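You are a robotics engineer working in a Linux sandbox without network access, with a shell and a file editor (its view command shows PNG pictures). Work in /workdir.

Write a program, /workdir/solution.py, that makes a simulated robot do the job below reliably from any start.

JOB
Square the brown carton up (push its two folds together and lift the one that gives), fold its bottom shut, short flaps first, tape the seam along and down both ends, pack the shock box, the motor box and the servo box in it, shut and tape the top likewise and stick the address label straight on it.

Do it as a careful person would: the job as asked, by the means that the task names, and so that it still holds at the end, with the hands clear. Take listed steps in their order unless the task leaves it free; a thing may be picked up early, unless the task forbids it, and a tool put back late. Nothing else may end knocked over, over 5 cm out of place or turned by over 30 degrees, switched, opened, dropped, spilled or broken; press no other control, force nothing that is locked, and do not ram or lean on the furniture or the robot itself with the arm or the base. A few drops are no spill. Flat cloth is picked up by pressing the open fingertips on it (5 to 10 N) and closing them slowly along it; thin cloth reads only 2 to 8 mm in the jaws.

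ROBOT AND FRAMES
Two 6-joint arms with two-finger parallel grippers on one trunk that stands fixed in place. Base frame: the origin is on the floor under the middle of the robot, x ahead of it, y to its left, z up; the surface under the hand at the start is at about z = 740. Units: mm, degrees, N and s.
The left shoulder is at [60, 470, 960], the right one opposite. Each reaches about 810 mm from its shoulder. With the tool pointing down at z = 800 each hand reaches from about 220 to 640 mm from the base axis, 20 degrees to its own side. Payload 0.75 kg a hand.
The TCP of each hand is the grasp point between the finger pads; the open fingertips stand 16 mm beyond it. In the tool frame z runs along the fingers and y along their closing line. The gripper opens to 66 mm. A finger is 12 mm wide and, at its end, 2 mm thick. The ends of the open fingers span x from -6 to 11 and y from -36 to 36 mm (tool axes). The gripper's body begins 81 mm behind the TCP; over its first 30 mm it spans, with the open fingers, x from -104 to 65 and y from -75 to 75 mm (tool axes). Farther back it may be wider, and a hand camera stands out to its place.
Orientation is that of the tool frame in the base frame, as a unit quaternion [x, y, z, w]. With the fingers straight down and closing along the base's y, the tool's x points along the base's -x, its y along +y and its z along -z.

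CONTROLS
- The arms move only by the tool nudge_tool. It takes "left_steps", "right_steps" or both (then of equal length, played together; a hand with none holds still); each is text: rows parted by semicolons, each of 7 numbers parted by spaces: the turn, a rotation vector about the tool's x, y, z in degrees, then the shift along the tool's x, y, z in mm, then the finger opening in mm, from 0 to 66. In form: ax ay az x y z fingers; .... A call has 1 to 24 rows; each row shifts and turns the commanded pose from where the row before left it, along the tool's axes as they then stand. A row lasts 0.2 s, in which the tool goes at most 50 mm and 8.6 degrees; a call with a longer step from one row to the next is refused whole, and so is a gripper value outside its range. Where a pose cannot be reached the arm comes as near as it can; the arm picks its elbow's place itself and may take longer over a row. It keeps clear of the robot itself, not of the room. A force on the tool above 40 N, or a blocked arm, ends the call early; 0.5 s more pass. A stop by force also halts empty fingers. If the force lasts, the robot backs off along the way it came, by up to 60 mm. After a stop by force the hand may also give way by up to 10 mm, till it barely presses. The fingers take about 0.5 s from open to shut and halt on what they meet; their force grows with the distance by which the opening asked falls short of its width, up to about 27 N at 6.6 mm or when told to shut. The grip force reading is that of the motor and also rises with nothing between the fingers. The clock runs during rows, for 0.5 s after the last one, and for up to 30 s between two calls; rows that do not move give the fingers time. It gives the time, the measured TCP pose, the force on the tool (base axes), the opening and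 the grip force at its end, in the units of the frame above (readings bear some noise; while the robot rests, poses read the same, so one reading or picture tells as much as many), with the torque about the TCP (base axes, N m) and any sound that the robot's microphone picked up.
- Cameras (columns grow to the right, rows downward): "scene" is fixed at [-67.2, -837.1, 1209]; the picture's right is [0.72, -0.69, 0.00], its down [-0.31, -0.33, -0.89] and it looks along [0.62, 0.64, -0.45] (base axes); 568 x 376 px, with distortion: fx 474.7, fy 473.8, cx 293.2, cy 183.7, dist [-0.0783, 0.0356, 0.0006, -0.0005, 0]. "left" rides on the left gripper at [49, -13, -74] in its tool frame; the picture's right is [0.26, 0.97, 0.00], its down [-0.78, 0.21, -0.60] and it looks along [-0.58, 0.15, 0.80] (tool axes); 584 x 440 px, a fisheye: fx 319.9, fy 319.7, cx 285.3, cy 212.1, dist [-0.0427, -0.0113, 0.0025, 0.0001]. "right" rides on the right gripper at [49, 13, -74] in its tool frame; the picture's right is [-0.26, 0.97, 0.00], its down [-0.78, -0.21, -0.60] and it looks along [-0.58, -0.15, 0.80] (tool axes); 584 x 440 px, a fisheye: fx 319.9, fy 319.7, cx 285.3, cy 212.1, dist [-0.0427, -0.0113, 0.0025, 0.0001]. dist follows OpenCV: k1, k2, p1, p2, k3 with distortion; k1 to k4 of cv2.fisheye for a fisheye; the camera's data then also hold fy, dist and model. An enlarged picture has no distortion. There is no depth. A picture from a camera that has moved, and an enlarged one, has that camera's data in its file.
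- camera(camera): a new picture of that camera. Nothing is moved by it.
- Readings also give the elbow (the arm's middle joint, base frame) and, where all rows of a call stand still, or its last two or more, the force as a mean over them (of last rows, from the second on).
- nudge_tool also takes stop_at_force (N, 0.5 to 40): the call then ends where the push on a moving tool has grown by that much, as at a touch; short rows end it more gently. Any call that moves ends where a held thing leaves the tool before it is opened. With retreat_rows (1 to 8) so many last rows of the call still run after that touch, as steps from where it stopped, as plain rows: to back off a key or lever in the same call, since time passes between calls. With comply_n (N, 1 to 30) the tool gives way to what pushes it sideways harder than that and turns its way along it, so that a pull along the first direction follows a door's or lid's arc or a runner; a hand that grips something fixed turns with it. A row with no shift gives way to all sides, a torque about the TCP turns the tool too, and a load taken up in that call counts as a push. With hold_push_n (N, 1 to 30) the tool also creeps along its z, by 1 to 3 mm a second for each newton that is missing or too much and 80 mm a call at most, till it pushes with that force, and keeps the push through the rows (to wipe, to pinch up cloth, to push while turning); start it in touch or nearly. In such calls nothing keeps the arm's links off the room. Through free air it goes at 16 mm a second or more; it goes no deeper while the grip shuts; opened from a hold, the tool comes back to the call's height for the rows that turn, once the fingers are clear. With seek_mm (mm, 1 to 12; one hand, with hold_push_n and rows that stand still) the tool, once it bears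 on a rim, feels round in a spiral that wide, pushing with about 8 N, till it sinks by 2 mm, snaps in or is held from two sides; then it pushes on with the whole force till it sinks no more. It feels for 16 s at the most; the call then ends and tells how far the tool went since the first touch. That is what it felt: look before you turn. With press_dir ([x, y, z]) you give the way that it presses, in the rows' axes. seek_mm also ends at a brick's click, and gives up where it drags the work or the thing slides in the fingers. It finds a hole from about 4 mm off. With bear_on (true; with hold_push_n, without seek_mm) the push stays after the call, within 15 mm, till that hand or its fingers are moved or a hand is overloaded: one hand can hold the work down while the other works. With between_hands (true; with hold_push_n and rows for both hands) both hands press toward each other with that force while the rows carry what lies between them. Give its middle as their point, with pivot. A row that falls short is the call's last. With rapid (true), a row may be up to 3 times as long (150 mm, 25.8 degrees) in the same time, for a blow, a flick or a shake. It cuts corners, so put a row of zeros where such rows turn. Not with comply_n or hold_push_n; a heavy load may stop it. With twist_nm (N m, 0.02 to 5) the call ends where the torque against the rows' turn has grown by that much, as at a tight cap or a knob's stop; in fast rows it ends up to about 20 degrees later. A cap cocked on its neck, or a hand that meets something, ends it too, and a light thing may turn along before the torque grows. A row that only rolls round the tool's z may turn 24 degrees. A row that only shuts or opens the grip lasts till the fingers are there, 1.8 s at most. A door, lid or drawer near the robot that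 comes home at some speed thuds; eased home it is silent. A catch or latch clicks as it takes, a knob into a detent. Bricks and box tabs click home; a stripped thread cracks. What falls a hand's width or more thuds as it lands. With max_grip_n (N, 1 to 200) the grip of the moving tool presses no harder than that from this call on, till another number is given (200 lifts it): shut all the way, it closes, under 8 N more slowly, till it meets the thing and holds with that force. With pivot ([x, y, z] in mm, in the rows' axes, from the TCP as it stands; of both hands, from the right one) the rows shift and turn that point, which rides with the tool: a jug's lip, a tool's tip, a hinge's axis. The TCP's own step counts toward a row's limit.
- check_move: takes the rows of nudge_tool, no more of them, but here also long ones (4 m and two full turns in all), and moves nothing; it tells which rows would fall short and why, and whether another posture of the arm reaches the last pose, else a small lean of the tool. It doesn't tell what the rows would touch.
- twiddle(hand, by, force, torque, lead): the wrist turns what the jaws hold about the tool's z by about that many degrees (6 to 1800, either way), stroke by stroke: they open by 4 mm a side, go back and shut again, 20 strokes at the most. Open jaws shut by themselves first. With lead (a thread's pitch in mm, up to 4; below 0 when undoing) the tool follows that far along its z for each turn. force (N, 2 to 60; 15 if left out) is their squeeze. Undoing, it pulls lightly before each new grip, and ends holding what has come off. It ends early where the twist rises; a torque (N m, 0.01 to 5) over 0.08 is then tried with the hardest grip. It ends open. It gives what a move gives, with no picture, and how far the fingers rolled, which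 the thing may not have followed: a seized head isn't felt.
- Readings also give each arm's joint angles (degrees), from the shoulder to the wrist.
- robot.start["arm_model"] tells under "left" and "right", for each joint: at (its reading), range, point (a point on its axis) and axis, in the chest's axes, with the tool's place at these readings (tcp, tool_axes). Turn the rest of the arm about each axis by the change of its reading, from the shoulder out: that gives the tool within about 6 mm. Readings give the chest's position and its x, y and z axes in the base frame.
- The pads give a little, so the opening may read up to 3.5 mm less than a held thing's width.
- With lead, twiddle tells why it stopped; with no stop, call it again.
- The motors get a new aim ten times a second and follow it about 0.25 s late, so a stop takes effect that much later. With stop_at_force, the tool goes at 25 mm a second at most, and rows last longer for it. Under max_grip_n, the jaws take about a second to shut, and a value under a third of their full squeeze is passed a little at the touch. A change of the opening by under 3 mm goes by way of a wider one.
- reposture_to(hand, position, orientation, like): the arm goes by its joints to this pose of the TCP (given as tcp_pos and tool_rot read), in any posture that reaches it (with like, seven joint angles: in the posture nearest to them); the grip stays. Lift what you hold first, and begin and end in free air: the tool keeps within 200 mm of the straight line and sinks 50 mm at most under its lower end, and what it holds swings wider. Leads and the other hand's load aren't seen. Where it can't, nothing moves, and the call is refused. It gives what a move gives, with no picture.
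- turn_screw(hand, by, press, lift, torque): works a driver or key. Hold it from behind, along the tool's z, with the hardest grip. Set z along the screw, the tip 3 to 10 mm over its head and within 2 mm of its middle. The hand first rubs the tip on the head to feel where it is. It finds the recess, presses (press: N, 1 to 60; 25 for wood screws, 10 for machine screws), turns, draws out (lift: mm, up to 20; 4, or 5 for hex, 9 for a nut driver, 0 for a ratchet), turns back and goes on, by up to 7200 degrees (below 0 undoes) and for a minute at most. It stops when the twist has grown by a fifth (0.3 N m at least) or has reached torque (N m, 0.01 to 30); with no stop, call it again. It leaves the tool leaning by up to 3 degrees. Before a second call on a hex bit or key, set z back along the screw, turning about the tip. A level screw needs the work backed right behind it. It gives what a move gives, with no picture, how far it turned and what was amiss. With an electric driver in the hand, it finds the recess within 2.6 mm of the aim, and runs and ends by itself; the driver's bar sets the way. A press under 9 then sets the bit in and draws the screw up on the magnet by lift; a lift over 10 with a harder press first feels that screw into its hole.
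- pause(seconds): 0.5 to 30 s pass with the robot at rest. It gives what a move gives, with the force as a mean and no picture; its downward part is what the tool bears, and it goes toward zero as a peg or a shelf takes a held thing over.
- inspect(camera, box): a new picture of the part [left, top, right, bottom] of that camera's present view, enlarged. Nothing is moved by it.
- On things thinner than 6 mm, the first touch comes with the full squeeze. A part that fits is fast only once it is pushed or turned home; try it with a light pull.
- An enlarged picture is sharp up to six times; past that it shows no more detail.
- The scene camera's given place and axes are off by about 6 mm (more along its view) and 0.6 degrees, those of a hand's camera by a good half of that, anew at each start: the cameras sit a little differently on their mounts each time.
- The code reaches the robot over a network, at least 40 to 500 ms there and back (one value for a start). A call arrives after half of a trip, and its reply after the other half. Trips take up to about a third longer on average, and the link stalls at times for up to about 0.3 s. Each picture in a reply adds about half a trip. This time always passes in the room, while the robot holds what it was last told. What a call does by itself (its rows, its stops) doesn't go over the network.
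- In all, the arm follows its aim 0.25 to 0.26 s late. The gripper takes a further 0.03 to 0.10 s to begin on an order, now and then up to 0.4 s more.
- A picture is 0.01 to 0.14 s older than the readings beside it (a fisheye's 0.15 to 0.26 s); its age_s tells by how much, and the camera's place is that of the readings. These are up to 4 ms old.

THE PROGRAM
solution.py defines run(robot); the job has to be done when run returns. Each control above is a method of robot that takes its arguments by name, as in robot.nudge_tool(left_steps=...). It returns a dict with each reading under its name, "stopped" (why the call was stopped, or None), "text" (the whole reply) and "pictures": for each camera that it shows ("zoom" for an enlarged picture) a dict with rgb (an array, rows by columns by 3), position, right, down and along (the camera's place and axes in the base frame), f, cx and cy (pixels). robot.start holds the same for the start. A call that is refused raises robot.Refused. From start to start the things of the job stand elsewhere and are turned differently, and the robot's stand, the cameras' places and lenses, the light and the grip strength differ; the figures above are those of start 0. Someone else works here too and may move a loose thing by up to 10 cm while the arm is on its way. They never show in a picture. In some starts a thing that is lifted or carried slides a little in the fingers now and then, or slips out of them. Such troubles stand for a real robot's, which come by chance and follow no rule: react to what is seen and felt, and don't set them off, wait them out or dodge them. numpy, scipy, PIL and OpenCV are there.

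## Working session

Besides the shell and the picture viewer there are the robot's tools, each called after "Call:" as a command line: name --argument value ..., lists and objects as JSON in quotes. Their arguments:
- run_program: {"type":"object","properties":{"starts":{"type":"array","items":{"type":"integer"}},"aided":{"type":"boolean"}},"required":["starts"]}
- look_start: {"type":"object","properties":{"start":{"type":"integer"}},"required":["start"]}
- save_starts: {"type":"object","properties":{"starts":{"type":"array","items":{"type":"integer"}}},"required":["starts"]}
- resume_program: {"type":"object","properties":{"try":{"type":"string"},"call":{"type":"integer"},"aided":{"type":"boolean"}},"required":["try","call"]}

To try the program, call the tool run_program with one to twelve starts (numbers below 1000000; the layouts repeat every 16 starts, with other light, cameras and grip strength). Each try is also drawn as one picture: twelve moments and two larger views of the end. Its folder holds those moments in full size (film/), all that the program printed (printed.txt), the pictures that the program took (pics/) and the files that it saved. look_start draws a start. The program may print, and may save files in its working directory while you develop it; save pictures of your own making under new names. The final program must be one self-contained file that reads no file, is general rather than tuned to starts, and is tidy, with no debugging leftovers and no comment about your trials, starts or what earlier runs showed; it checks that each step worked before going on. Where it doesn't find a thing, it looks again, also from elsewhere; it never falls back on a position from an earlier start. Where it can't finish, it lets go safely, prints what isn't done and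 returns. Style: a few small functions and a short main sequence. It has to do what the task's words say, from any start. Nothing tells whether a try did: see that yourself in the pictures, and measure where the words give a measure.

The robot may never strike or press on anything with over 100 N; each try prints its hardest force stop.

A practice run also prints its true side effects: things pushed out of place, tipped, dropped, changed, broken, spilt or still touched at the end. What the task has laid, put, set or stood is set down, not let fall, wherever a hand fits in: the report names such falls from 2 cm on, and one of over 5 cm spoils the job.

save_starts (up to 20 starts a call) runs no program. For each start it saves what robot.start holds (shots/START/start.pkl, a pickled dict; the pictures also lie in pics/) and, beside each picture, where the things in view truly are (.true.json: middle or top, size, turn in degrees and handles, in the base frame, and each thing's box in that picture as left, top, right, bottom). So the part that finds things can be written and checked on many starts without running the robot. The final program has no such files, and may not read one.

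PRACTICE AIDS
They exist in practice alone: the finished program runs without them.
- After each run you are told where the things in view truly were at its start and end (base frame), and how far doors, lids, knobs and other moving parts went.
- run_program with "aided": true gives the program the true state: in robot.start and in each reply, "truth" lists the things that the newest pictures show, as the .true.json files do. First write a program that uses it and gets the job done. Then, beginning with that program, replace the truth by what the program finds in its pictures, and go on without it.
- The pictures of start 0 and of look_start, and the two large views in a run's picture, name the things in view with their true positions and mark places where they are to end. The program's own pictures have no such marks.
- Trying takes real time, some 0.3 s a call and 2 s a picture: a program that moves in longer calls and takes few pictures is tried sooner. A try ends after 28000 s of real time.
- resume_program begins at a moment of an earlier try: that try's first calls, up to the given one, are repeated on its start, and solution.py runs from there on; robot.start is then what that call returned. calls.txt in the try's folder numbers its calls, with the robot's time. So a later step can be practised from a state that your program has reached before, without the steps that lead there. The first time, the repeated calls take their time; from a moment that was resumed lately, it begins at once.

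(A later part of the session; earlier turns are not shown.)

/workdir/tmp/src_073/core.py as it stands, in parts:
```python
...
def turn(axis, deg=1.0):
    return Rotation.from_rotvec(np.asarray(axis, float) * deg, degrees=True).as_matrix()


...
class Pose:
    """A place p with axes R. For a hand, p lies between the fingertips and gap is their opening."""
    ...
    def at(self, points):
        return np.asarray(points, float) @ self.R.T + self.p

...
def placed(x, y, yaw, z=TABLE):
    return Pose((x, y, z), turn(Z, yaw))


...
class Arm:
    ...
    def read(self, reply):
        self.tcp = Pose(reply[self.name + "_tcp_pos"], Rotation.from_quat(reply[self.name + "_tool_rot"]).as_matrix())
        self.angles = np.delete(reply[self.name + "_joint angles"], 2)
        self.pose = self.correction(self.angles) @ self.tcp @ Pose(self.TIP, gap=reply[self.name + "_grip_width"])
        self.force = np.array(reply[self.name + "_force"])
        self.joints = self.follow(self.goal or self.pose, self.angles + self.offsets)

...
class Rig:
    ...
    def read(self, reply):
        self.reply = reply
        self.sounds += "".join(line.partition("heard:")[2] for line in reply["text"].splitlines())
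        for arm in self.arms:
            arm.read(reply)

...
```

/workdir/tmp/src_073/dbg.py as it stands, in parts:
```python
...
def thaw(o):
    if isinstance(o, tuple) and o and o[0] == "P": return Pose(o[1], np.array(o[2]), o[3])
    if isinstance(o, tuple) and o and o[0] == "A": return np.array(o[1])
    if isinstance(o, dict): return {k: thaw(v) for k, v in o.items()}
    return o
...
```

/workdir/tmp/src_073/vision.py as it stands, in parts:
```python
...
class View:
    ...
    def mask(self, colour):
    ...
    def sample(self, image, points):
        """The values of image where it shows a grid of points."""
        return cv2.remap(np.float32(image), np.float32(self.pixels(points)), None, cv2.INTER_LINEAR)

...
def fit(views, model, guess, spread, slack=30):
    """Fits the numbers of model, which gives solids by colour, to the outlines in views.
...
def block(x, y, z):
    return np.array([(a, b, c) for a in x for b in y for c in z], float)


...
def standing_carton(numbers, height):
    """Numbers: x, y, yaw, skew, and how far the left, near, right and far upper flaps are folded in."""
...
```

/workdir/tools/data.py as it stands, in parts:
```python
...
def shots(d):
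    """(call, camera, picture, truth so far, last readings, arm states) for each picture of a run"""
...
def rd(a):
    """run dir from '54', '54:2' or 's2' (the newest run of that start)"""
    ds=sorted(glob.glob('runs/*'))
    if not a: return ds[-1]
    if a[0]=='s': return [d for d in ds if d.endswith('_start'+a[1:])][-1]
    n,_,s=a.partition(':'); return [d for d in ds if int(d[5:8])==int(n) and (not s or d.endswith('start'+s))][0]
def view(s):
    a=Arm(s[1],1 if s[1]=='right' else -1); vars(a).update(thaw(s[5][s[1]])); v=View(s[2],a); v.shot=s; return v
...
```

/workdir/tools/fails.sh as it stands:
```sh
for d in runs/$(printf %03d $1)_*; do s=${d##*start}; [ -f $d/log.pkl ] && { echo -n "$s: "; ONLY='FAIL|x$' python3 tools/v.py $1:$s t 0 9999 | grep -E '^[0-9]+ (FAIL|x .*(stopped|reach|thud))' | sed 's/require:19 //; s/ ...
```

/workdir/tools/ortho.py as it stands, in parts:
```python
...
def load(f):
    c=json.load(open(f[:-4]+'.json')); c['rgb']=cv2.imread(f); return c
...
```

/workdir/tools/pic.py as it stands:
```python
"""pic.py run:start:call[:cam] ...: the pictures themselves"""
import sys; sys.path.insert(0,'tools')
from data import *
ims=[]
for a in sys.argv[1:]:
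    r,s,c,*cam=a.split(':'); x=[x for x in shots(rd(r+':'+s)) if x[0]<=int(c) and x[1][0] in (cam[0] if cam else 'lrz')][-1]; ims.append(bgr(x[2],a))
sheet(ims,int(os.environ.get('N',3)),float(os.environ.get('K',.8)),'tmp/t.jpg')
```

View /workdir/tmp/t.jpg

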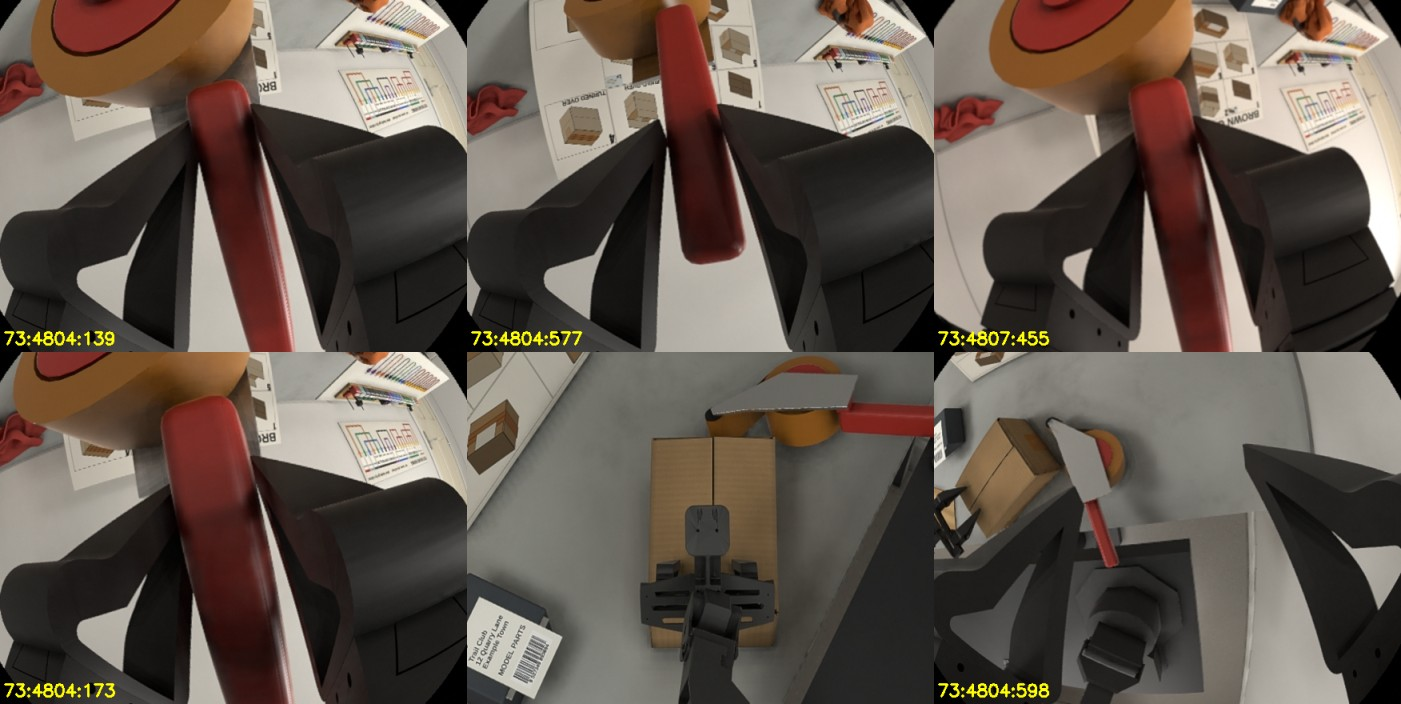

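```bash
cd /workdir; for r in 60 61 62 63 64 65 66 67 68 69 70 71 72; do bash tools/fails.sh $r 100 2>/dev/null | grep -E 'slipped in|held thing left|hold the tape' | while read l; do echo "$r ${l%%:*}: $(echo "$l" | tr ';' '\n' | grep -E -A2 'slipped in|held thing left|hold the tape' | cut -c1-100| head -7 | tr '\n' ';')"; done; done; ONLY='locate' python3 tools/v.py 73:4805 t 340 400 | cut -c1-150 | grep -E '^[0-9]+ '; python3 tools/v.py 73:4805 m 345 372 | cut -c1-170
```

```text
66 1613: 439 x take_gun:1009 tape_seam:1082 stopped in row 12 (right hand): the held thing left the tool; the;441 check_reply:281 take_gun:1009 ('stopped in row 12 (right hand): the held thing left the tool; th;;
71 3214: 211 x take_gun:1025 tape_seam:1114 stopped in row 16 (right hand): the held thing left the tool; the;213 check_reply:281 take_gun:1025 ('stopped in row 16 (right hand): the held thing left the tool; th;249 tape_right_e:1049 tape_seam:1116 ('the tape does not take on the right end',);
72 3200: 3200: 156 x roll:1378 heard: thud stopped in row 7 (right hand): the held thing left the tool; the command;157 check_reply:281 roll:1378 ('stopped in row 7 (right hand): the held thing left the tool; the com;;
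355 fit locate:700 fold_short_f:871 [ 381.8 -316.3 95.9 -1.7 -42.4 -10.5 -43.3 -57.5] q0.77 true [ 377. -313.] 95 @355
371 fit locate:700 fold_short_f:902 [ 384.5 -338.7 96.4 -2.6 90. -10.6 90. -59.6] q0.73 true [ 380. -336.] 96 @371
381 fit locate:700 fold_long_fl:956 [ 382.4 -268.3 100.8 -0.6 90. 41.4 90. -57.9] q0.66 true [ 379. -268.] 100 @381
389 fit locate:700 fold_long_fl:959 [ 367.9 -266.1 116.3 -0.2 90. 43.7 90. 76.5] q0.89 true [ 365. -264.] 116 @389
345 916s pack:1269 R[ 384 -253 762] e[0.1 2.2 1.6] a0 g46.7 f[1 2 5]
346 919s pack:1271 R[ 384 -253 762] e[-1. 1. -1.3] a0 g55.3 f[1 1 2]
347 923s pack:1272 R[ 390 -312 955] e[-0.5 -0.2 -1. ] a0 g55.3 f[ 0 0 -2]
348 925s travel:291 shows_inside:1248 R[ 334 -288 991] e[-0.8 -0.5 -1. ] a0 g66.3 f[-4 -2 -1]
351 933s travel:291 locate:697 L[ 409 42 1067] e[-2.3 0.8 -3.9] a1 g64.2 f[-4 4 -2] R[ 376 -540 1064] e[-0.8 -1. -0.8] a0 g66.3 f[0 0 1]
352 936s travel:291 locate:697 L[ 391 -85 1064] e[-3.1 0.1 -2.7] a1 g64.2 f[-4 5 -1] R[ 376 -540 1064] e[-0.9 -0.9 -0.9] a0 g66.3 f[-1 0 1]
356 943s travel:291 fold_short_f:887 L[359 -93 930] e[-1.5 -0.3 0.5] a0 g0.0 f[ 0 -1 2] R[ 417 -539 930] e[ 0.1 -2.1 0.3] a0 g0.0 f[-4 2 1]
357 946s fold_short_f:888 L[ 365 -153 856] e[-3.9 0.7 -3.7] a0 g0.0 f[-4 6 1] R[ 410 -478 856] e[ 1. -3.3 0.8] a0 g0.0 f[ 5 -3 -3]
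358 948s fold_short_f:889 L[ 371 -209 901] e[ 3. 4.3 -7.8] a1 g0.0 f[-7 12 0] R[ 405 -423 901] e[-0.2 -5.9 -1.5] a1 g0.0 f[ 5 -3 -2]
359 952s fold_short_f:890 L[ 376 -265 843] e[-34.3 57. -18.5] a8 g0.0 f[0 1 2] R[ 399 -367 843] e[ 0.3 -2.4 -1.9] a1 g0.0 f[ 3 -1 1]
360 954s fold_short_f:891 R[ 402 -394 803] e[-2.4 -7.7 -2.2] a1 g0.0 f[-2 1 4]
362 966s fold_short_f:893 R[ 399 -364 865] e[-0.4 -0.1 -0.3] a0 g0.0 f[ 0 0 -3]
363 970s fold_short_f:894 L[ 383 -209 806] e[-13.9 16.5 -4. ] a6 g0.0 f[-7 9 3]
364 972s fold_short_f:895 R[ 386 -243 904] e[-2.1 -0.7 0.9] a0 g0.0 f[0 1 1]
365 977s fold_short_f:896 R[ 386 -240 806] e[-7.7 8.8 0.1] a2 g0.0 f[-4 -4 6]
367 990s fold_short_f:899 L[ 377 -149 851] e[-0.8 -0.3 -4.8] a0 g0.0 f[ 6 -7 -4] R[ 393 -307 943] e[-1.1 -0.6 0.6] a0 g0.0 f[ 1 1 -4]
368 996s travel:291 locate:697 L[ 390 -89 1064] e[ 0.9 0.7 -2. ] a0 g65.9 f[ 5 -6 0] R[ 318 -535 1064] e[-1.1 -0.1 -0.6] a1 g65.8 f[ 3 -3 -1]
372 1001s travel:291 bend_long_fl:920 R[ 311 -480 966] e[ 1.2 -1.2 0.5] a1 g65.8 f[1 0 2]
```

```bash
cd /workdir; for s in 4803 4805; do ONLY='locate' python3 tools/v.py 73:$s t 100 360 | cut -c1-150 | grep -E '^[0-9]+ '|sed 's/fit locate:700//'; echo; done; for s in 4804 4806 4807; do ONLY='spread' python3 tools/v.py 73:$s t 100 400 | cut -c1-150 | grep -E '^[0-9]+ '|sed 's/fit locate:700//'; echo; done
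```

```text
106  fold_short_f:902 [ 379.5 -272.9 102.6 -0.5 90. -5.1 90. -29.8] q0.73 true [ 379. -264.] 103 @106
116  fold_long_fl:956 [ 384.9 -304.9 109.6 -0.8 90. 38.8 90. -29. ] q0.65 true [ 386. -295.] 111 @116
124  fold_long_fl:959 [ 369.4 -292. 116.1 -0.7 90. 37.6 90. 60.2] q0.73 true [ 371. -285.] 117 @124
133  hold_seam:945 [ 377.9 -287.6 116.4 1. 90. 90. 90. 90. ] q0.84 true [ 375. -284.] 117 @133
180  [ 374.1 -283.9 116.6 0.3 90. 90. 90. 90. ] q0.80 true [ 368. -279.] 116 @180
227  [ 371.1 -281.2 115.5 -0.2 90. 90. 90. 90. ] q0.79 true [ 364. -276.] 115 @227
279  tape_seam:1149 [ 375. -288.5 114.2 -0.2 90. 80.8 90. 172.7] q0.68 true [ 375. -282.] 115 @279
291  count_quarte:1179 [ 351.9 -292.4 116.6 -1.8 90. 90. 90. 90. ] q0.68 true [ 422. -245.] 119 @291
303  count_quarte:1179 [ 376.3 -279.9 113.7 -4.1 -0. -0.7 -1.9 -1.9] q0.84 true [ 376. -272.] 115 @303
315  spread_short:980 [ 373.7 -276. 112.7 -4. -44.1 -0.9 -45.7 -1.5] q0.84 true [ 373. -267.] 114 @315
323  spread_far_f:988 [ 389.2 -284.2 110.5 1.1 -42. -29.4 -27.8 -8.8] q0.62 true [ 392. -260.] 117 @323
334  spread_far_f:1001 [ 374.9 -275.1 118.2 -1.6 -43.5 -13.6 -34.2 -59.9] q0.81 true [ 373. -268.] 119 @334
338  pack:1262 [ 374.5 -275.7 118.3 -2.3 -43.8 -11.5 -45. -59.3] q0.85 true [ 373. -268.] 119 @338

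100  fold_short_f:902 [ 379.2 -267.5 102.9 1.2 90. -4.1 90. -26.2] q0.78 true [ 375. -263.] 103 @100
110  fold_long_fl:956 [ 380.7 -275.1 104.5 -0.7 90. 44. 90. -26.7] q0.82 true [ 378. -272.] 105 @110
118  fold_long_fl:959 [ 368.4 -270.2 115.9 1.9 90. 43.4 90. 53.2] q0.78 true [ 365. -264.] 115 @118
127  hold_seam:945 [ 376. -270.6 115.5 0.3 90. 90. 90. 90. ] q0.71 true [ 366. -268.] 114 @127
179  tape_seam:1149 [ 377.6 -274.8 114.4 -0.1 90. 90. 90. 172.4] q0.70 true [ 374. -272.] 114 @179
191  count_quarte:1179 [ 354.8 -281.6 114.8 -1. 90. 90. 90. 90. ] q0.67 true [ 423. -241.] 115 @191
203  count_quarte:1179 [ 373.2 -268.3 114.9 -3.2 4.2 -0.5 -2.6 -0.8] q0.85 true [ 369. -266.] 115 @203
215  spread_short:980 [ 373. -268. 114.5 -3.6 -44.8 -0.8 -44.6 -0.2] q0.89 true [ 368. -264.] 114 @215
223  spread_far_f:988 [ 386.6 -271.4 110.5 0.8 -41.9 -30.1 -23.3 -12.3] q0.57 true [ 389. -249.] 116 @223
234  spread_far_f:1001 [ 370.4 -262.6 118.1 -2.4 -44.9 -12.3 -44.2 -65.6] q0.83 true [ 364. -259.] 118 @234
251  pack:1262 [ 370.1 -263.1 118.4 -2.3 -44.6 -10.8 -44.1 -63.6] q0.82 true [ 364. -259.] 118 @251
271  [ 380.4 -313.1 95.2 -2. -34.1 -10.6 -43.7 -58. ] q0.80 true [ 376. -309.] 95 @271
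278  pack:1262 [ 380. -312.5 95.2 -2.1 -43.5 -10.2 -43.5 -59. ] q0.77 true [ 376. -309.] 95 @278
300  pack:1262 [ 381.3 -312.7 95.6 -2.4 -43.7 -9.8 -44.2 -60. ] q0.77 true [ 377. -309.] 95 @300
333  pack:1262 [ 381.7 -312.5 95.7 -2.1 -43.2 -10.3 -43.8 -59.6] q0.76 true [ 377. -309.] 95 @333
355  fold_short_f:871 [ 381.8 -316.3 95.9 -1.7 -42.4 -10.5 -43.3 -57.5] q0.77 true [ 377. -313.] 95 @355

315  spread_short:980 [ 378.3 -218.2 116.1 -1.7 -43.4 -0.9 -28.5 -0.5] q0.87 true [ 376. -215.] 116 @315
323  spread_far_f:988 [ 387.9 -233.2 112.8 1.7 -40. -27.1 -21.5 -0.5] q0.44 true [ 391. -212.] 119 @323
326  spread_far_f:988 [ 389.7 -230.4 118.3 2.3 -42. -44.7 -21.6 -0.5] q0.49 true [ 391. -212.] 119 @326
326 FAIL locate:705 spread_far_f:988 ('the carton does not stand as it should',)
346  spread_far_f:988 [ 386.5 -232.7 113.2 1.4 -41.2 -28.4 -24.3 -0. ] q0.45 true [ 390. -213.] 119 @346
349  spread_far_f:988 [ 387.6 -228.7 118.7 1.8 -42.7 -46.1 -21.2 -0. ] q0.49 true [ 389. -213.] 119 @349
349  spread_far_f:988 [ 387.6 -228.6 118.7 1.8 -42.7 -46.2 -21.5 -0. ] q0.49 true [ 389. -213.] 119 @349
349  spread_far_f:988 [ 387.7 -228.6 118.9 1.9 -42.7 -45.6 -21.2 -0. ] q0.49 true [ 389. -213.] 119 @349
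349 FAIL locate:705 spread_far_f:988 ('the carton does not stand as it should',)
369  spread_far_f:988 [ 374. -227.6 118. 0.2 -43.3 -22.2 -24.8 -5.1] q0.76 true [ 373. -221.] 119 @369
382  spread_far_f:1001 [ 368.5 -227.9 121.3 -0.9 -43.4 -10.8 -24.2 -58. ] q0.81 true [ 365. -225.] 121 @382

212  spread_short:980 [ 379.3 -204.7 117.6 -5.4 -41.9 0.1 -50.5 -4. ] q0.66 true [ 380. -203.] 117 @212
220  spread_far_f:988 [ 393.4 -218.7 115.3 0.9 -40.5 -32.7 -28.8 -9.3] q0.56 true [ 397. -198.] 121 @220
233  spread_far_f:1001 [ 365.3 -200.2 133.3 -3.5 -39.1 -6.7 -48.5 -1. ] q0.77 true [ 365. -199.] 133 @233
233 FAIL require:19 spread_far_f:1002 ('the far flap has sprung back',)
255  spread_far_f:988 [ 387.2 -216.6 117.1 0.4 -42.3 -32.5 -26.9 0.1] q0.50 true [ 388. -200.] 121 @255
258  spread_far_f:988 [ 386.2 -217.9 118. 1.5 -41.3 -33.3 -27. 13.5] q0.63 true [ 388. -200.] 121 @258
271  spread_far_f:1001 [ 369.9 -213.8 122.6 -2.4 -43.3 -12.4 -45. -52.5] q0.81 true [ 367. -210.] 122 @271

235  spread_short:980 [ 373.4 -233.9 115.2 -2.7 -45.3 -1.1 -46.1 0.1] q0.80 true [ 376. -227.] 116 @235
243  spread_far_f:988 [ 391.2 -238. 111.1 -0. -43.7 -30.3 -28.6 7.5] q0.51 true [ 399. -215.] 118 @243
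254  spread_far_f:1001 [ 387.3 -218.4 111.9 -0.3 -43.1 -26.2 -33.8 -29.4] q0.31 true [ 374. -223.] 122 @254
258  spread_far_f:1001 [ 372.9 -229. 121.6 -3. -45.7 -9.7 -45.4 -1.4] q0.85 true [ 374. -223.] 122 @258
258  spread_far_f:1001 [ 372.8 -228.9 121.6 -3. -45.7 -9.7 -45.4 -1.4] q0.85 true [ 374. -223.] 122 @258
258  spread_far_f:1001 [ 372.9 -229. 121.6 -3. -45.7 -9.7 -45.4 -1.4] q0.85 true [ 374. -223.] 122 @258
258  spread_far_f:1001 [ 372.8 -229. 121.6 -3. -45.7 -9.7 -45.4 -1.5] q0.85 true [ 374. -223.] 122 @258
258  spread_far_f:1001 [ 372.8 -229. 121.6 -3. -45.7 -9.7 -45.4 -1.5] q0.85 true [ 374. -223.] 122 @258
258  spread_far_f:1001 [ 372.9 -229. 121.6 -3. -45.7 -9.7 -45.4 -1.4] q0.85 true [ 374. -223.] 122 @258
258  spread_far_f:1001 [ 372.8 -229. 121.6 -3. -45.7 -9.7 -45.4 -1.4] q0.85 true [ 374. -223.] 122 @258
258  spread_far_f:1001 [ 372.8 -228.9 121.6 -3. -45.7 -9.7 -45.4 -1.4] q0.85 true [ 374. -223.] 122 @258
258  spread_far_f:1001 [ 372.8 -229. 121.6 -3. -45.7 -9.7 -45.4 -1.4] q0.85 true [ 374. -223.] 122 @258
258 FAIL require:19 spread_far_f:1002 ('the far flap has sprung back',)
276  spread_far_f:988 [ 377.6 -239.1 116.7 -1.3 -46.4 -27.5 -36.8 5.2] q0.79 true [ 380. -228.] 118 @276
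289  spread_far_f:1001 [ 372.6 -238.2 117.9 -2.2 -45.1 -11.9 -44.2 -57.6] q0.81 true [ 374. -232.] 118 @289
```

```bash
cd /workdir; for a in 4806:213:231 4807:236:252 4805:216:232; do IFS=: read s lo hi <<<$a; python3 tools/v.py 73:$s m $lo $hi | grep -v locate | cut -c1-170; echo; done; for a in 71:3205 71:3208 66:1609; do ONLY='^spread_far' python3 tools/v.py $a m 0 400 | head -5| cut -c1-170;  ONLY='spread_far' python3 tools/v.py $a t 0 400 | grep -E '^[0-9]+ fit' | head -1| cut -c1-170; done
```

```text
213 578s travel:291 bend_long_fl:920 R[ 297 -209 1005] e[ 1.8 0.2 -0.8] a0 g65.4 f[5 3 1]
214 582s bend_long_fl:921 R[ 287 -190 896] e[ 0.9 0.1 -0.6] a0 g2.5 f[-1 -1 4]
215 584s bend_long_fl:923 R[ 282 -201 896] e[ 2.5 0.6 -0.3] a0 g2.5 f[ 4 3 -2]
216 586s bend_long_fl:924 R[ 265 -211 893] e[ 0.8 -1.9 -1.1] a1 g2.5 f[2 1 1]
221 601s travel:291 spread_far_f:993 L[ 378 -129 989] e[-0.6 1.9 -2.5] a0 g0.2 f[-4 7 0]
222 603s travel:291 spread_far_f:993 L[ 396 -152 967] e[ 0.7 2.4 -3.5] a0 g0.2 f[-4 7 -1]
223 606s spread_far_f:994 L[ 434 -134 902] e[-2.3 -4.2 9.2] a1 g0.2 f[-5 7 4]
224 609s spread_far_f:995 L[ 462 -121 894] e[34.5 24.2 -0.4] a3 g0.2 f[-3 4 1] R[ 265 -211 893] e[-6.5 -2.1 -3.6] a1 g2.2 f[1 0 0]
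225 612s spread_far_f:996 L[ 482 -112 834] e[ 11. 15.1 -15.8] a2 g0.2 f[ 1 -1 2] R[ 265 -211 893] e[-4.9 -2.8 -3.9] a1 g2.2 f[0 0 1]
227 623s spread_far_f:998 L[ 476 -114 967] e[ 1.6 0.2 -6. ] a1 g0.2 f[ 1 -1 -3]
228 625s spread_far_f:999 R[ 266 -238 956] e[ 0.1 -2.2 -2.8] a0 g18.3 f[ 0 1 -3]

236 682s travel:291 bend_long_fl:920 R[ 289 -235 1005] e[-2.5 2. 4.6] a1 g65.8 f[4 2 2]
237 687s bend_long_fl:921 R[ 281 -216 896] e[-0.9 1.2 0.4] a0 g2.5 f[ 0 -1 5]
238 689s bend_long_fl:923 R[ 283 -222 896] e[0.9 1.3 1.3] a0 g2.5 f[-4 -3 -1]
239 691s bend_long_fl:924 R[ 265 -231 893] e[-2.3 1.6 -2.2] a1 g2.5 f[3 2 0]
244 704s travel:291 spread_far_f:993 L[ 398 -172 967] e[-1. 0.9 -4.9] a1 g0.0 f[-6 8 -1]
245 708s spread_far_f:994 L[ 438 -157 902] e[ 2.4 -2.2 18.3] a2 g0.0 f[-6 7 10]
246 711s spread_far_f:995 L[ 467 -146 894] e[36.5 25.4 -2.8] a4 g0.0 f[-7 6 1] R[ 265 -231 893] e[-3.7 1.8 2.2] a1 g2.5 f[ 1 -3 9]
247 714s spread_far_f:996 L[ 487 -138 834] e[ 11.4 16. -21.6] a2 g0.0 f[-4 5 3] R[ 265 -231 893] e[-3.1 2.3 2.3] a1 g2.5 f[-2 -4 9]
249 726s spread_far_f:998 L[ 481 -140 967] e[-0.3 3.3 -8.4] a1 g0.0 f[ 0 -1 -4]
250 728s spread_far_f:999 R[ 264 -257 956] e[-1. 1.2 -0.9] a0 g18.6 f[ 0 1 -4]

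216 587s travel:291 bend_long_fl:920 R[ 289 -268 1005] e[-0.7 -2.6 2.3] a1 g65.8 f[3 1 2]
217 592s bend_long_fl:921 R[ 281 -248 896] e[-0.2 0.5 -0.4] a0 g2.3 f[1 1 2]
218 594s bend_long_fl:923 R[ 283 -245 896] e[-1.1 -0.7 1.2] a0 g2.3 f[-2 -3 0]
219 596s bend_long_fl:924 R[ 266 -253 893] e[-3.2 -1.1 -0.6] a1 g2.3 f[4 3 0]
224 608s travel:291 spread_far_f:993 L[ 395 -205 967] e[ 0. 1.5 -2.7] a1 g0.0 f[-5 8 2]
225 611s spread_far_f:994 L[ 434 -191 902] e[-1.8 -5.7 20.7] a2 g0.0 f[-5 7 13]
226 614s spread_far_f:995 L[ 463 -180 894] e[23.7 11.7 5.6] a3 g0.0 f[-5 4 4] R[ 266 -253 893] e[-3. -1.6 0.4] a1 g2.8 f[3 1 0]
227 617s spread_far_f:996 L[ 484 -172 834] e[ 23.3 18.5 -10.7] a3 g0.0 f[-1 3 7] R[ 266 -253 893] e[-2.8 -1.6 0.6] a1 g2.8 f[ 3 -1 1]
229 628s spread_far_f:998 L[ 478 -174 967] e[ 2. 0.3 -11.7] a1 g0.0 f[ 0 -1 -4]
230 630s spread_far_f:999 R[ 264 -280 956] e[-1.3 0.1 1.7] a0 g17.7 f[ 0 0 -3]

221 661s spread_far_f:970 L[ 415 -177 902] e[ 1.8 -5.2 23.5] a3 g0.0 f[-2 2 8]
222 664s spread_far_f:971 L[ 442 -164 894] e[35.6 23.3 -3.6] a4 g0.0 f[-4 6 2] R[ 266 -253 893] e[-9. -2.3 -1.9] a1 g2.6 f[1 1 0]
223 667s spread_far_f:972 L[ 462 -154 834] e[ 11.4 13.6 -18.4] a2 g0.0 f[-2 2 2] R[ 266 -253 893] e[-8. -2.8 -1.7] a1 g2.6 f[0 0 0]
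225 678s spread_far_f:974 L[ 457 -157 967] e[ 0.2 2.1 -11.4] a1 g0.0 f[ 1 -1 -4]
226 681s spread_far_f:975 R[ 264 -280 956] e[-3.6 -1.6 0.8] a0 g17.5 f[ 0 1 -2]
231 fit locate:693 spread_far_f:977 [ 368.5 -256.8 123.7 -2.2 -36.5 -10.3 -44.2 -90.7] q0.62 true [ 362. -253.] 123 @231
218 608s spread_far_f:970 L[ 410 -138 902] e[ 6.2 -0.9 15.8] a2 g0.0 f[-1 1 4]
219 611s spread_far_f:971 L[ 437 -123 894] e[35.6 21.3 0.6] a3 g0.0 f[0 0 2] R[ 265 -222 893] e[-2. -2.3 -1. ] a0 g2.3 f[ 2 -3 7]
220 614s spread_far_f:972 L[ 456 -112 834] e[ 10.9 16.1 -20.2] a3 g0.0 f[-1 2 3] R[ 265 -222 893] e[-3.6 -0.9 -2.8] a0 g2.3 f[0 0 1]
222 625s spread_far_f:974 L[ 451 -115 967] e[ -0.7 0.7 -10.8] a1 g0.0 f[ 1 -2 -3]
223 627s spread_far_f:975 R[ 265 -249 956] e[-1.1 -0.4 -3.3] a0 g18.3 f[ 0 1 -4]
228 fit locate:693 spread_far_f:977 [ 377.6 -212.9 124.1 -9.7 -42.2 -25.9 -45.1 -94.3] q0.48 true [ 372. -211.] 128 @228
279 776s spread_far_f:966 L[ 407 -123 902] e[ 0.9 -5. 21.2] a2 g0.0 f[ 3 -8 7]
280 778s spread_far_f:967 L[ 434 -107 894] e[30.6 21.1 -1.2] a3 g0.0 f[-1 0 2] R[ 265 -211 893] e[-4.7 -3.7 -2.2] a1 g2.3 f[3 1 5]
281 781s spread_far_f:968 L[453 -96 834] e[ 9.2 14.6 -14.2] a2 g0.0 f[ 0 -1 2] R[ 265 -211 893] e[-4.8 -3.7 -2.2] a1 g2.3 f[ 0 -2 5]
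283 792s spread_far_f:970 L[447 -99 967] e[-2. -0.3 -5.1] a1 g0.0 f[ 0 -1 -3]
284 794s spread_far_f:971 R[ 266 -238 956] e[-1.3 -2.3 -1.5] a0 g18.6 f[ 0 1 -3]
289 fit locate:693 spread_far_f:973 [ 367.7 -204.2 127.7 -3. -43.2 -9.2 -46.4 0.4] q0.87 true [ 366. -199.] 128 @289
```

```bash
cd /workdir; python3 - <<'E'
import sys; sys.path.insert(0,'tools')
from data import *
for s,cs in ((4805,(215,223)),(4807,(235,243,276)),(4806,(220,))):
    S=shots(rd(f'73:{s}'))
    for c in cs:
        T=[x for x in S if x[0]<=c][-1][3]
        print(s,c,{k:(np.round(v.get('top',v.get('centre'))),v.get('angle',v.get('value'))) for k,v in T.items() if v['call']>=c-1 and ('top flap' in k or k=='inside')})
print(T['back top flap'])
E
python3 tools/pic.py 73:4805:223 73:4807:243 73:4803:180
```

```text
4805 215 {'inside': (array([ 368., -264.,  748.]), None), 'back top flap': (array([ 302., -302.,  881.]), None), 'front top flap': (array([ 438., -233.,  881.]), None), 'left top flap': (array([ 314., -148.,  868.]), None), 'right top flap': (array([ 426., -388.,  867.]), None)}
4805 223 {'inside': (array([ 389., -249.,  776.]), None), 'back top flap': (array([ 287., -306.,  878.]), None), 'front top flap': (array([ 417., -236.,  926.]), None), 'left top flap': (array([ 298., -151.,  890.]), None), 'right top flap': (array([ 416., -388.,  889.]), None)}
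4807 235 {'inside': (array([ 376., -227.,  748.]), None), 'back top flap': (array([ 310., -266.,  881.]), None), 'left top flap': (array([ 319., -111.,  867.]), None), 'front top flap': (array([ 445., -194.,  881.]), None), 'right top flap': (array([ 436., -349.,  867.]), None)}
4807 243 {'inside': (array([ 399., -215.,  771.]), None), 'back top flap': (array([ 300., -276.,  873.]), None), 'left top flap': (array([ 304., -120.,  884.]), None), 'front top flap': (array([ 426., -201.,  921.]), None), 'right top flap': (array([ 432., -352.,  884.]), None)}
4807 276 {'inside': (array([ 380., -228.,  752.]), None), 'back top flap': (array([ 299., -279.,  879.]), None), 'left top flap': (array([ 312., -118.,  871.]), None), 'front top flap': (array([ 441., -195.,  890.]), None), 'right top flap': (array([ 439., -351.,  871.]), None)}
4806 220 {'inside': (array([ 397., -198.,  773.]), None), 'back top flap': (array([ 301., -263.,  876.]), None), 'left top flap': (array([ 298., -108.,  888.]), None), 'front top flap': (array([ 424., -182.,  923.]), None), 'right top flap': (array([ 438., -334.,  885.]), None)}
{'name': 'brown carton back top flap', 'centre': [301.0, -263.0, 876.0], 'handles': [[292.0, -268.0, 904.0]], 'moves': 'turns', 'axis': [-0.51, 0.86, 0.0], 'pivot': [312.0, -256.0, 840.0], 'now': -2.7, 'shut_open': [90.0, 0.0], 'call': 220}
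```

View /workdir/tmp/t.jpg

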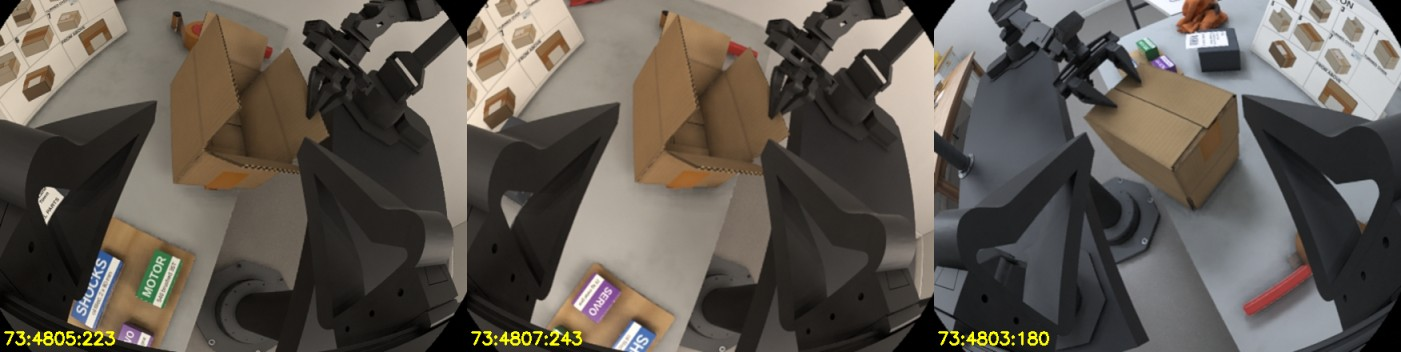

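```bash
cd /workdir; python3 tools/v.py 73:4805 m 252 270 | cut -c1-170; for a in 4805:252:290 4802:436:490 4806:272:300 4804:400:430; do IFS=: read s lo hi <<<$a; python3 tools/v.py 73:$s t $lo $hi | grep -E '^[0-9]+ fit' | cut -c1-140 | uniq -w 30; echo; done; python3 tools/v.py 73:4802 m 462 474 | cut -c1-170; python3 tools/pic.py 73:4802:441 73:4802:465 73:4802:470:z
```

```text
252 679s travel:291 park:720 L[ 365 260 1033] e[ 1.3 -2.1 0.5] a0 g65.2 f[ 4 -2 1]
253 681s travel:291 park:720 L[ 340 380 1020] e[ 0.6 -0.4 0.7] a0 g65.2 f[ 5 -1 1]
254 687s travel:291 find:678 R[ 441 -116 969] e[0.5 2. 3.2] a0 g65.9 f[-7 -6 -3]
255 688s travel:291 find:678 R[421 -78 961] e[-2. 2.1 4. ] a0 g65.9 f[-5 -6 -1]
258 693s travel:291 take_box:1204 R[474 -46 845] e[1. 0.4 1. ] a0 g60.1 f[ 0 -1 1]
259 695s take_box:1205 R[471 -41 755] e[ 2.1 -0.6 18.6] a1 g56.3 f[-14 -15 21]
260 696s take_box:1206 R[471 -41 755] e[ 4.8 2.7 14.6] a2 g0.2 f[-5 -5 11]
261 698s let_go:728 L[ 340 380 1020] e[-1.8 1.3 -0.5] a0 g65.2 f[1 0 0]
262 701s let_go:730 L[ 326 387 1202] e[ 2.4 0. -2.2] a0 g65.2 f[-3 0 -5]
264 703s let_go:728 R[471 -41 755] e[ 4. 3.1 14.1] a2 g12.1 f[ 4 4 14]
265 705s let_go:730 R[471 -40 785] e[-2.3 -1.4 -0.9] a1 g12.1 f[ 2 2 -4]
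267 711s travel:291 locate:697 L[ 357 28 1123] e[-0.3 0.1 -1.1] a0 g65.2 f[1 1 2] R[ 482 -376 961] e[-0.1 -0.9 -0. ] a1 g66.0 f[ 7 0 -1]
268 715s travel:291 locate:697 L[ 349 -37 1064] e[ 0.8 0.6 -0.3] a0 g65.2 f[1 1 2] R[ 396 -489 1064] e[-0.4 1.3 -0.1] a1 g66.0 f[ 6 -2 -1]
257 fit find_box:578 find:680 [475. -47.7 -62.1] q0.82
271 fit locate:700 [ 380.4 -313.1 95.2 -2. -34.1 -10.6 -43.7 -58. ] q0.80 true [ 376. -309.] 95 @271
278 fit locate:700 pack:1262 [ 380. -312.5 95.2 -2.1 -43.5 -10.2 -43.5 -59. ] q0.77 true [ 376. -309.] 95 @278
284 fit find_box:578 find:680 [466.5 -51.9 -60.9] q0.88

438 fit locate:700 spread_far_f:1001 [ 368.5 -230.1 119.7 -2.4 -43.3 -13. -43.1 -47.2] q0.79 true [ 362. -234.] 119 @438
443 fit find_box:578 find:680 [337.8 180.3 77.1] q0.87
458 fit locate:700 [ 368.4 -229.4 119.6 -2.6 -42.7 -11.3 -38.6 -46.8] q0.80 true [ 362. -234.] 119 @458
466 fit find_box:578 find:680 [369.3 186.1 77. ] q0.84
481 fit locate:700 [ 368.2 -229.4 119.7 -2.6 -42.4 -11.3 -37.8 -47.2] q0.82 true [ 362. -234.] 119 @481
489 fit find_box:578 find:680 [368.5 185.8 77.4] q0.87

276 fit find_box:578 find:680 [411.7 195.5 -77.2] q0.86
290 fit locate:700 [ 370. -213.5 122.9 -3.1 -41.2 -9.9 -45.5 -49.3] q0.84 true [ 367. -210.] 122 @290
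298 fit find_box:578 find:680 [410.8 209.8 -77.8] q0.86

405 fit find_box:578 find:680 [331.9 14.5 -28.9] q0.73
419 fit locate:700 [ 367.3 -226.9 121.7 -1.8 -41.5 -10.5 -20.6 -48.8] q0.70 true [ 365. -225.] 121 @419
426 fit locate:700 pack:1262 [ 367.1 -226.9 121.6 -1.6 -41.6 -10.3 -20.5 -50.2] q0.71 true [ 365. -225.] 121 @426

462 1261s travel:291 park:720 R[ 340 -500 1020] e[-2.1 -2. 2.5] a1 g65.7 f[2 0 1]
463 1266s travel:291 find:678 L[283 155 976] e[0.5 0.7 0.2] a0 g65.6 f[ 4 -5 1]
464 1268s travel:291 find:678 L[289 209 961] e[ 0.8 -0.2 -0.1] a1 g65.6 f[ 3 -3 0]
467 1274s travel:291 take_box:1204 L[376 216 840] e[0.1 1.2 0.5] a0 g59.7 f[2 0 3]
468 1277s take_box:1205 L[369 186 755] e[19.1 -5.6 32.5] a5 g60.9 f[0 1 5]
470 1279s let_go:728 L[388 180 787] e[ 0.5 -0.6 0.9] a0 g65.7 f[-1 0 -2]
471 1283s let_go:730 L[389 197 969] e[0.9 1.9 5.5] a1 g65.7 f[ 0 0 -3]
473 1285s let_go:728 R[ 337 -502 1021] e[-0.4 -0.9 3.3] a1 g65.7 f[2 1 0]
474 1289s let_go:730 R[ 322 -500 1203] e[-2.2 -0.3 1.9] a1 g65.7 f[-2 -1 -4]
```

View /workdir/tmp/t.jpg

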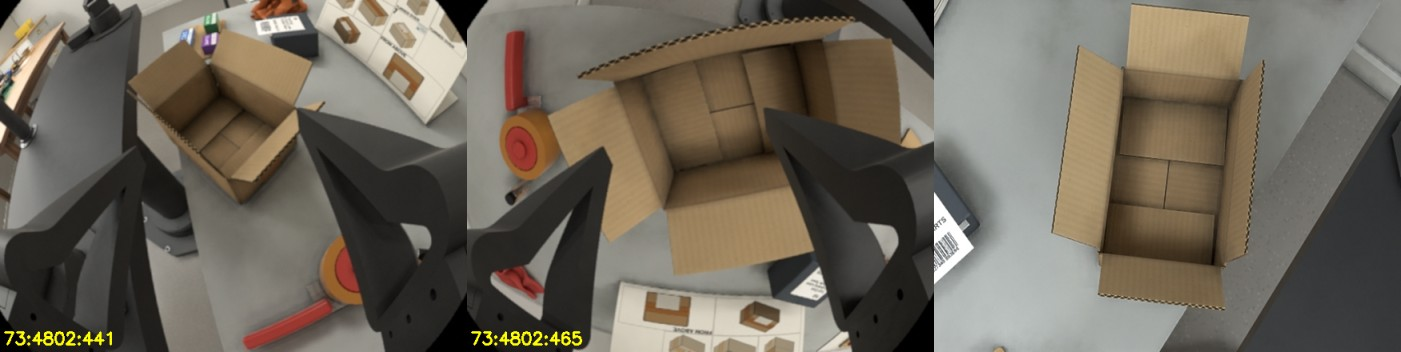

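```bash
cd /workdir; cat > tools/sf.py <<'E'
import sys; sys.path.insert(0,'tools')
from data import *
import multiprocessing as mp
def one(d):
    if not os.path.exists(d+'/log.pkl'): return ''
    log,notes=pickle.load(open(d+'/log.pkl','rb')); S=shots(d); line=d[-4:]
    for c,k,w,o in notes:
        if k=='fit' and w[0].startswith('locate') and 'fold_short' in (w+[''])[1]:
            ss=[s for s in S if 0<=c-s[0]<2 and s[1] in('left','right')]; g=thaw(ss[0][5]['g'])
            if g['flaps'][0]!=90: continue
            V=[view(s) for s in ss]; H=round(g['carton'].p[2]-740); line+=f' | {H} q{o[1]:.2f} {o[0][4]:.0f},{o[0][6]:.0f}'
            for a in (25,):
                n=np.array([*g['carton'].p[:2],g['carton'].yaw,0,*g['flaps']]); n[[4,6]]=a; m,q=fit(V,lambda n:standing_carton(n,H),n,(30,30,15,4,15,15,15,15),60); line+=f' from{a}: {m[4]:.0f},{m[6]:.0f} q{q:.2f} d{abs(m-o[0])[:3].max():.0f}'
    return line+'\n'
if __name__=='__main__':
    print(''.join(mp.Pool(2).map(one,[d for a in sys.argv[1:] for d in sorted(glob.glob(f'runs/0{a}*'))])))
E
time python3 tools/sf.py 71 73
```

```text
3200 | 171 q0.62 90,90 from25: 30,17 q0.59 d1
3201 | 171 q0.77 90,90 from25: 34,18 q0.72 d1 | 101 q0.61 90,90 from25: -17,-10 q0.65 d1
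3205 | 171 q0.77 90,90 from25: 31,34 q0.72 d0 | 101 q0.86 90,90 from25: 11,13 q0.52 d1
3207 | 171 q0.76 90,90 from25: 26,21 q0.73 d0 | 101 q0.83 90,90 from25: 2,-10 q0.63 d0
3208 | 171 q0.77 90,90 from25: 22,29 q0.74 d1 | 101 q0.76 90,90 from25: 5,2 q0.65 d0
3209 | 171 q0.81 90,90 from25: 15,40 q0.79 d0
3212 | 171 q0.64 90,90 from25: 37,20 q0.65 d0 | 101 q0.76 90,90 from25: 3,-6 q0.62 d1
3213 | 171 q0.69 90,90 from25: 48,29 q0.68 d0 | 101 q0.85 90,90 from25: -7,1 q0.72 d0
3214 | 171 q0.71 90,90 from25: 20,25 q0.66 d0
3215 | 171 q0.77 90,90 from25: 25,24 q0.72 d0 | 101 q0.82 90,90 from25: 29,21 q0.77 d0
4802 | 171 q0.67 90,90 from25: 29,23 q0.67 d0 | 101 q0.83 90,90 from25: 4,-0 q0.68 d0
4803 | 171 q0.73 90,90 from25: 32,23 q0.69 d0 | 101 q0.77 90,90 from25: 5,-9 q0.68 d0
4804 | 171 q0.67 90,90 from25: 30,28 q0.61 d0 | 101 q0.70 90,90 from25: 3,-7 q0.61 d0
4805 | 171 q0.78 90,90 from25: 33,31 q0.74 d0 | 101 q0.73 90,90 from25: -15,23 q0.74 d0
4806 | 171 q0.74 90,90 from25: 32,37 q0.70 d1 | 101 q0.69 90,90 from25: -9,6 q0.67 d0
4807 | 171 q0.79 90,90 from25: 27,32 q0.77 d0 | 101 q0.84 90,90 from25: 2,-3 q0.64 d0
4808 | 171 q0.82 90,90 from25: 26,32 q0.77 d1 | 101 q0.80 90,90 from25: 4,3 q0.66 d0
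4812 | 171 q0.69 90,90 from25: 36,15 q0.69 d0
4814 | 171 q0.69 90,90 from25: 20,25 q0.65 d0

real	0m9.749s
user	0m18.776s
sys	0m0.340s
```

```bash
cd /workdir; python3 - <<'E'
import re
s=open('tools/sf.py').read()
i=s.index('            for a in (25,)'); j=s.index('    return line+')
s=s[:i]+'''            C=placed(*o[0][:3],740+H)
            for v in V:
                E=C@Pose(R=turn(Z,180*(v.arm.name=='right')))@Pose(-104*X)
                line+=' '+v.arm.name[0]+':'+','.join(f"{v.sample(v.mask('card')|v.hands,(E@Pose(R=turn(Y,a))).at(block((0,),range(-45,46,5),range(40,66,5)))[None]).mean()*100:.0f}" for a in (0,))
'''+s[j:]
s=s.replace("if g['flaps'][0]!=90: continue","pass")
open('tools/sf.py','w').write(s)
E
python3 tools/sf.py 66 71 73 | sed 's/ q0\.[0-9]*//g'
```

```text
1602 | 171 -5,-8 l:100 r:100 | 171 90,90 l:0 r:17 | 101 -43,-37 l:100 r:100 | 101 90,90 l:8 r:26
1603 | 171 -7,-5 l:100 r:100 | 171 90,90 l:1 r:1
1604 | 171 -4,-5 l:100 r:100 | 171 90,90 l:27 r:21
1606 | 171 -11,-5 l:100 r:100 | 171 90,90 l:0 r:11 | 101 -27,-46 l:100 r:100 | 101 90,90 l:0 r:9
1609 | 171 -6,-4 l:100 r:100 | 171 90,90 l:0 r:8 | 101 -24,-47 l:100 r:100 | 101 90,90 l:2 r:0
1610 | 171 -5,-8 l:100 r:100 | 171 90,90 l:8 r:15 | 101 -30,-38 l:100 r:100 | 101 90,90 l:0 r:6
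1611 | 171 -3,-5 l:100 r:100 | 171 90,90 l:0 r:0 | 101 -43,-47 l:100 r:100 | 101 90,90 l:0 r:41
1613 | 171 -6,-6 l:100 r:100 | 171 90,90 l:0 r:7 | 101 -42,-41 l:100 r:100 | 101 90,90 l:0 r:42
1615 | 171 -6,-5 l:100 r:100 | 171 90,90 l:0 r:0
3200 | 171 -8,-7 l:100 r:100 | 171 90,90 l:17 r:17
3201 | 171 -6,-6 l:100 r:100 | 171 90,90 l:20 r:10 | 101 -43,-12 l:100 r:100 | 101 90,90 l:100 r:38
3205 | 171 -2,-7 l:100 r:100 | 171 90,90 l:0 r:2 | 101 -26,-44 l:100 r:100 | 101 90,90 l:0 r:1
3207 | 171 -2,-6 l:100 r:100 | 171 90,90 l:7 r:12 | 101 -44,-42 l:100 r:100 | 101 90,90 l:0 r:36
3208 | 171 -5,-7 l:100 r:100 | 171 90,90 l:0 r:4 | 101 -44,-39 l:100 r:100 | 101 90,90 l:8 r:25
3209 | 171 -5,-5 l:100 r:100 | 171 90,90 l:0 r:12
3212 | 171 -8,-9 l:100 r:100 | 171 90,90 l:4 r:0 | 101 -42,-45 l:100 r:100 | 101 90,90 l:0 r:34
3213 | 171 -3,-9 l:100 r:100 | 171 90,90 l:0 r:4 | 101 -43,-39 l:100 r:100 | 101 90,90 l:0 r:37
3214 | 171 -7,-10 l:100 r:100 | 171 90,90 l:2 r:17
3215 | 171 -7,-6 l:100 r:100 | 171 90,90 l:0 r:0 | 101 -42,-42 l:100 r:100 | 101 90,90 l:0 r:0
4802 | 171 -5,-8 l:100 r:100 | 171 90,90 l:0 r:17 | 101 -43,-39 l:100 r:100 | 101 90,90 l:1 r:22
4803 | 171 -6,-8 l:100 r:100 | 171 90,90 l:1 r:1 | 101 -44,-45 l:100 r:100 | 101 90,90 l:0 r:0
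4804 | 171 -3,-5 l:100 r:100 | 171 90,90 l:20 r:22 | 101 -38,-12 l:100 r:100 | 101 90,90 l:0 r:44
4805 | 171 -1,-7 l:100 r:100 | 171 90,90 l:0 r:2 | 101 -42,-43 l:100 r:100 | 101 90,90 l:0 r:100
4806 | 171 -13,-5 l:100 r:100 | 171 90,90 l:0 r:11 | 101 -27,-45 l:100 r:100 | 101 90,90 l:0 r:4
4807 | 171 -4,-6 l:100 r:100 | 171 90,90 l:2 r:12 | 101 -40,-39 l:100 r:100 | 101 90,90 l:5 r:38
4808 | 171 -4,-6 l:100 r:100 | 171 90,90 l:0 r:0 | 101 -41,-41 l:100 r:100 | 101 90,90 l:9 r:26
4812 | 171 -9,-9 l:100 r:100 | 171 90,90 l:0 r:0
4814 | 171 -7,-9 l:100 r:100 | 171 90,90 l:1 r:18
```

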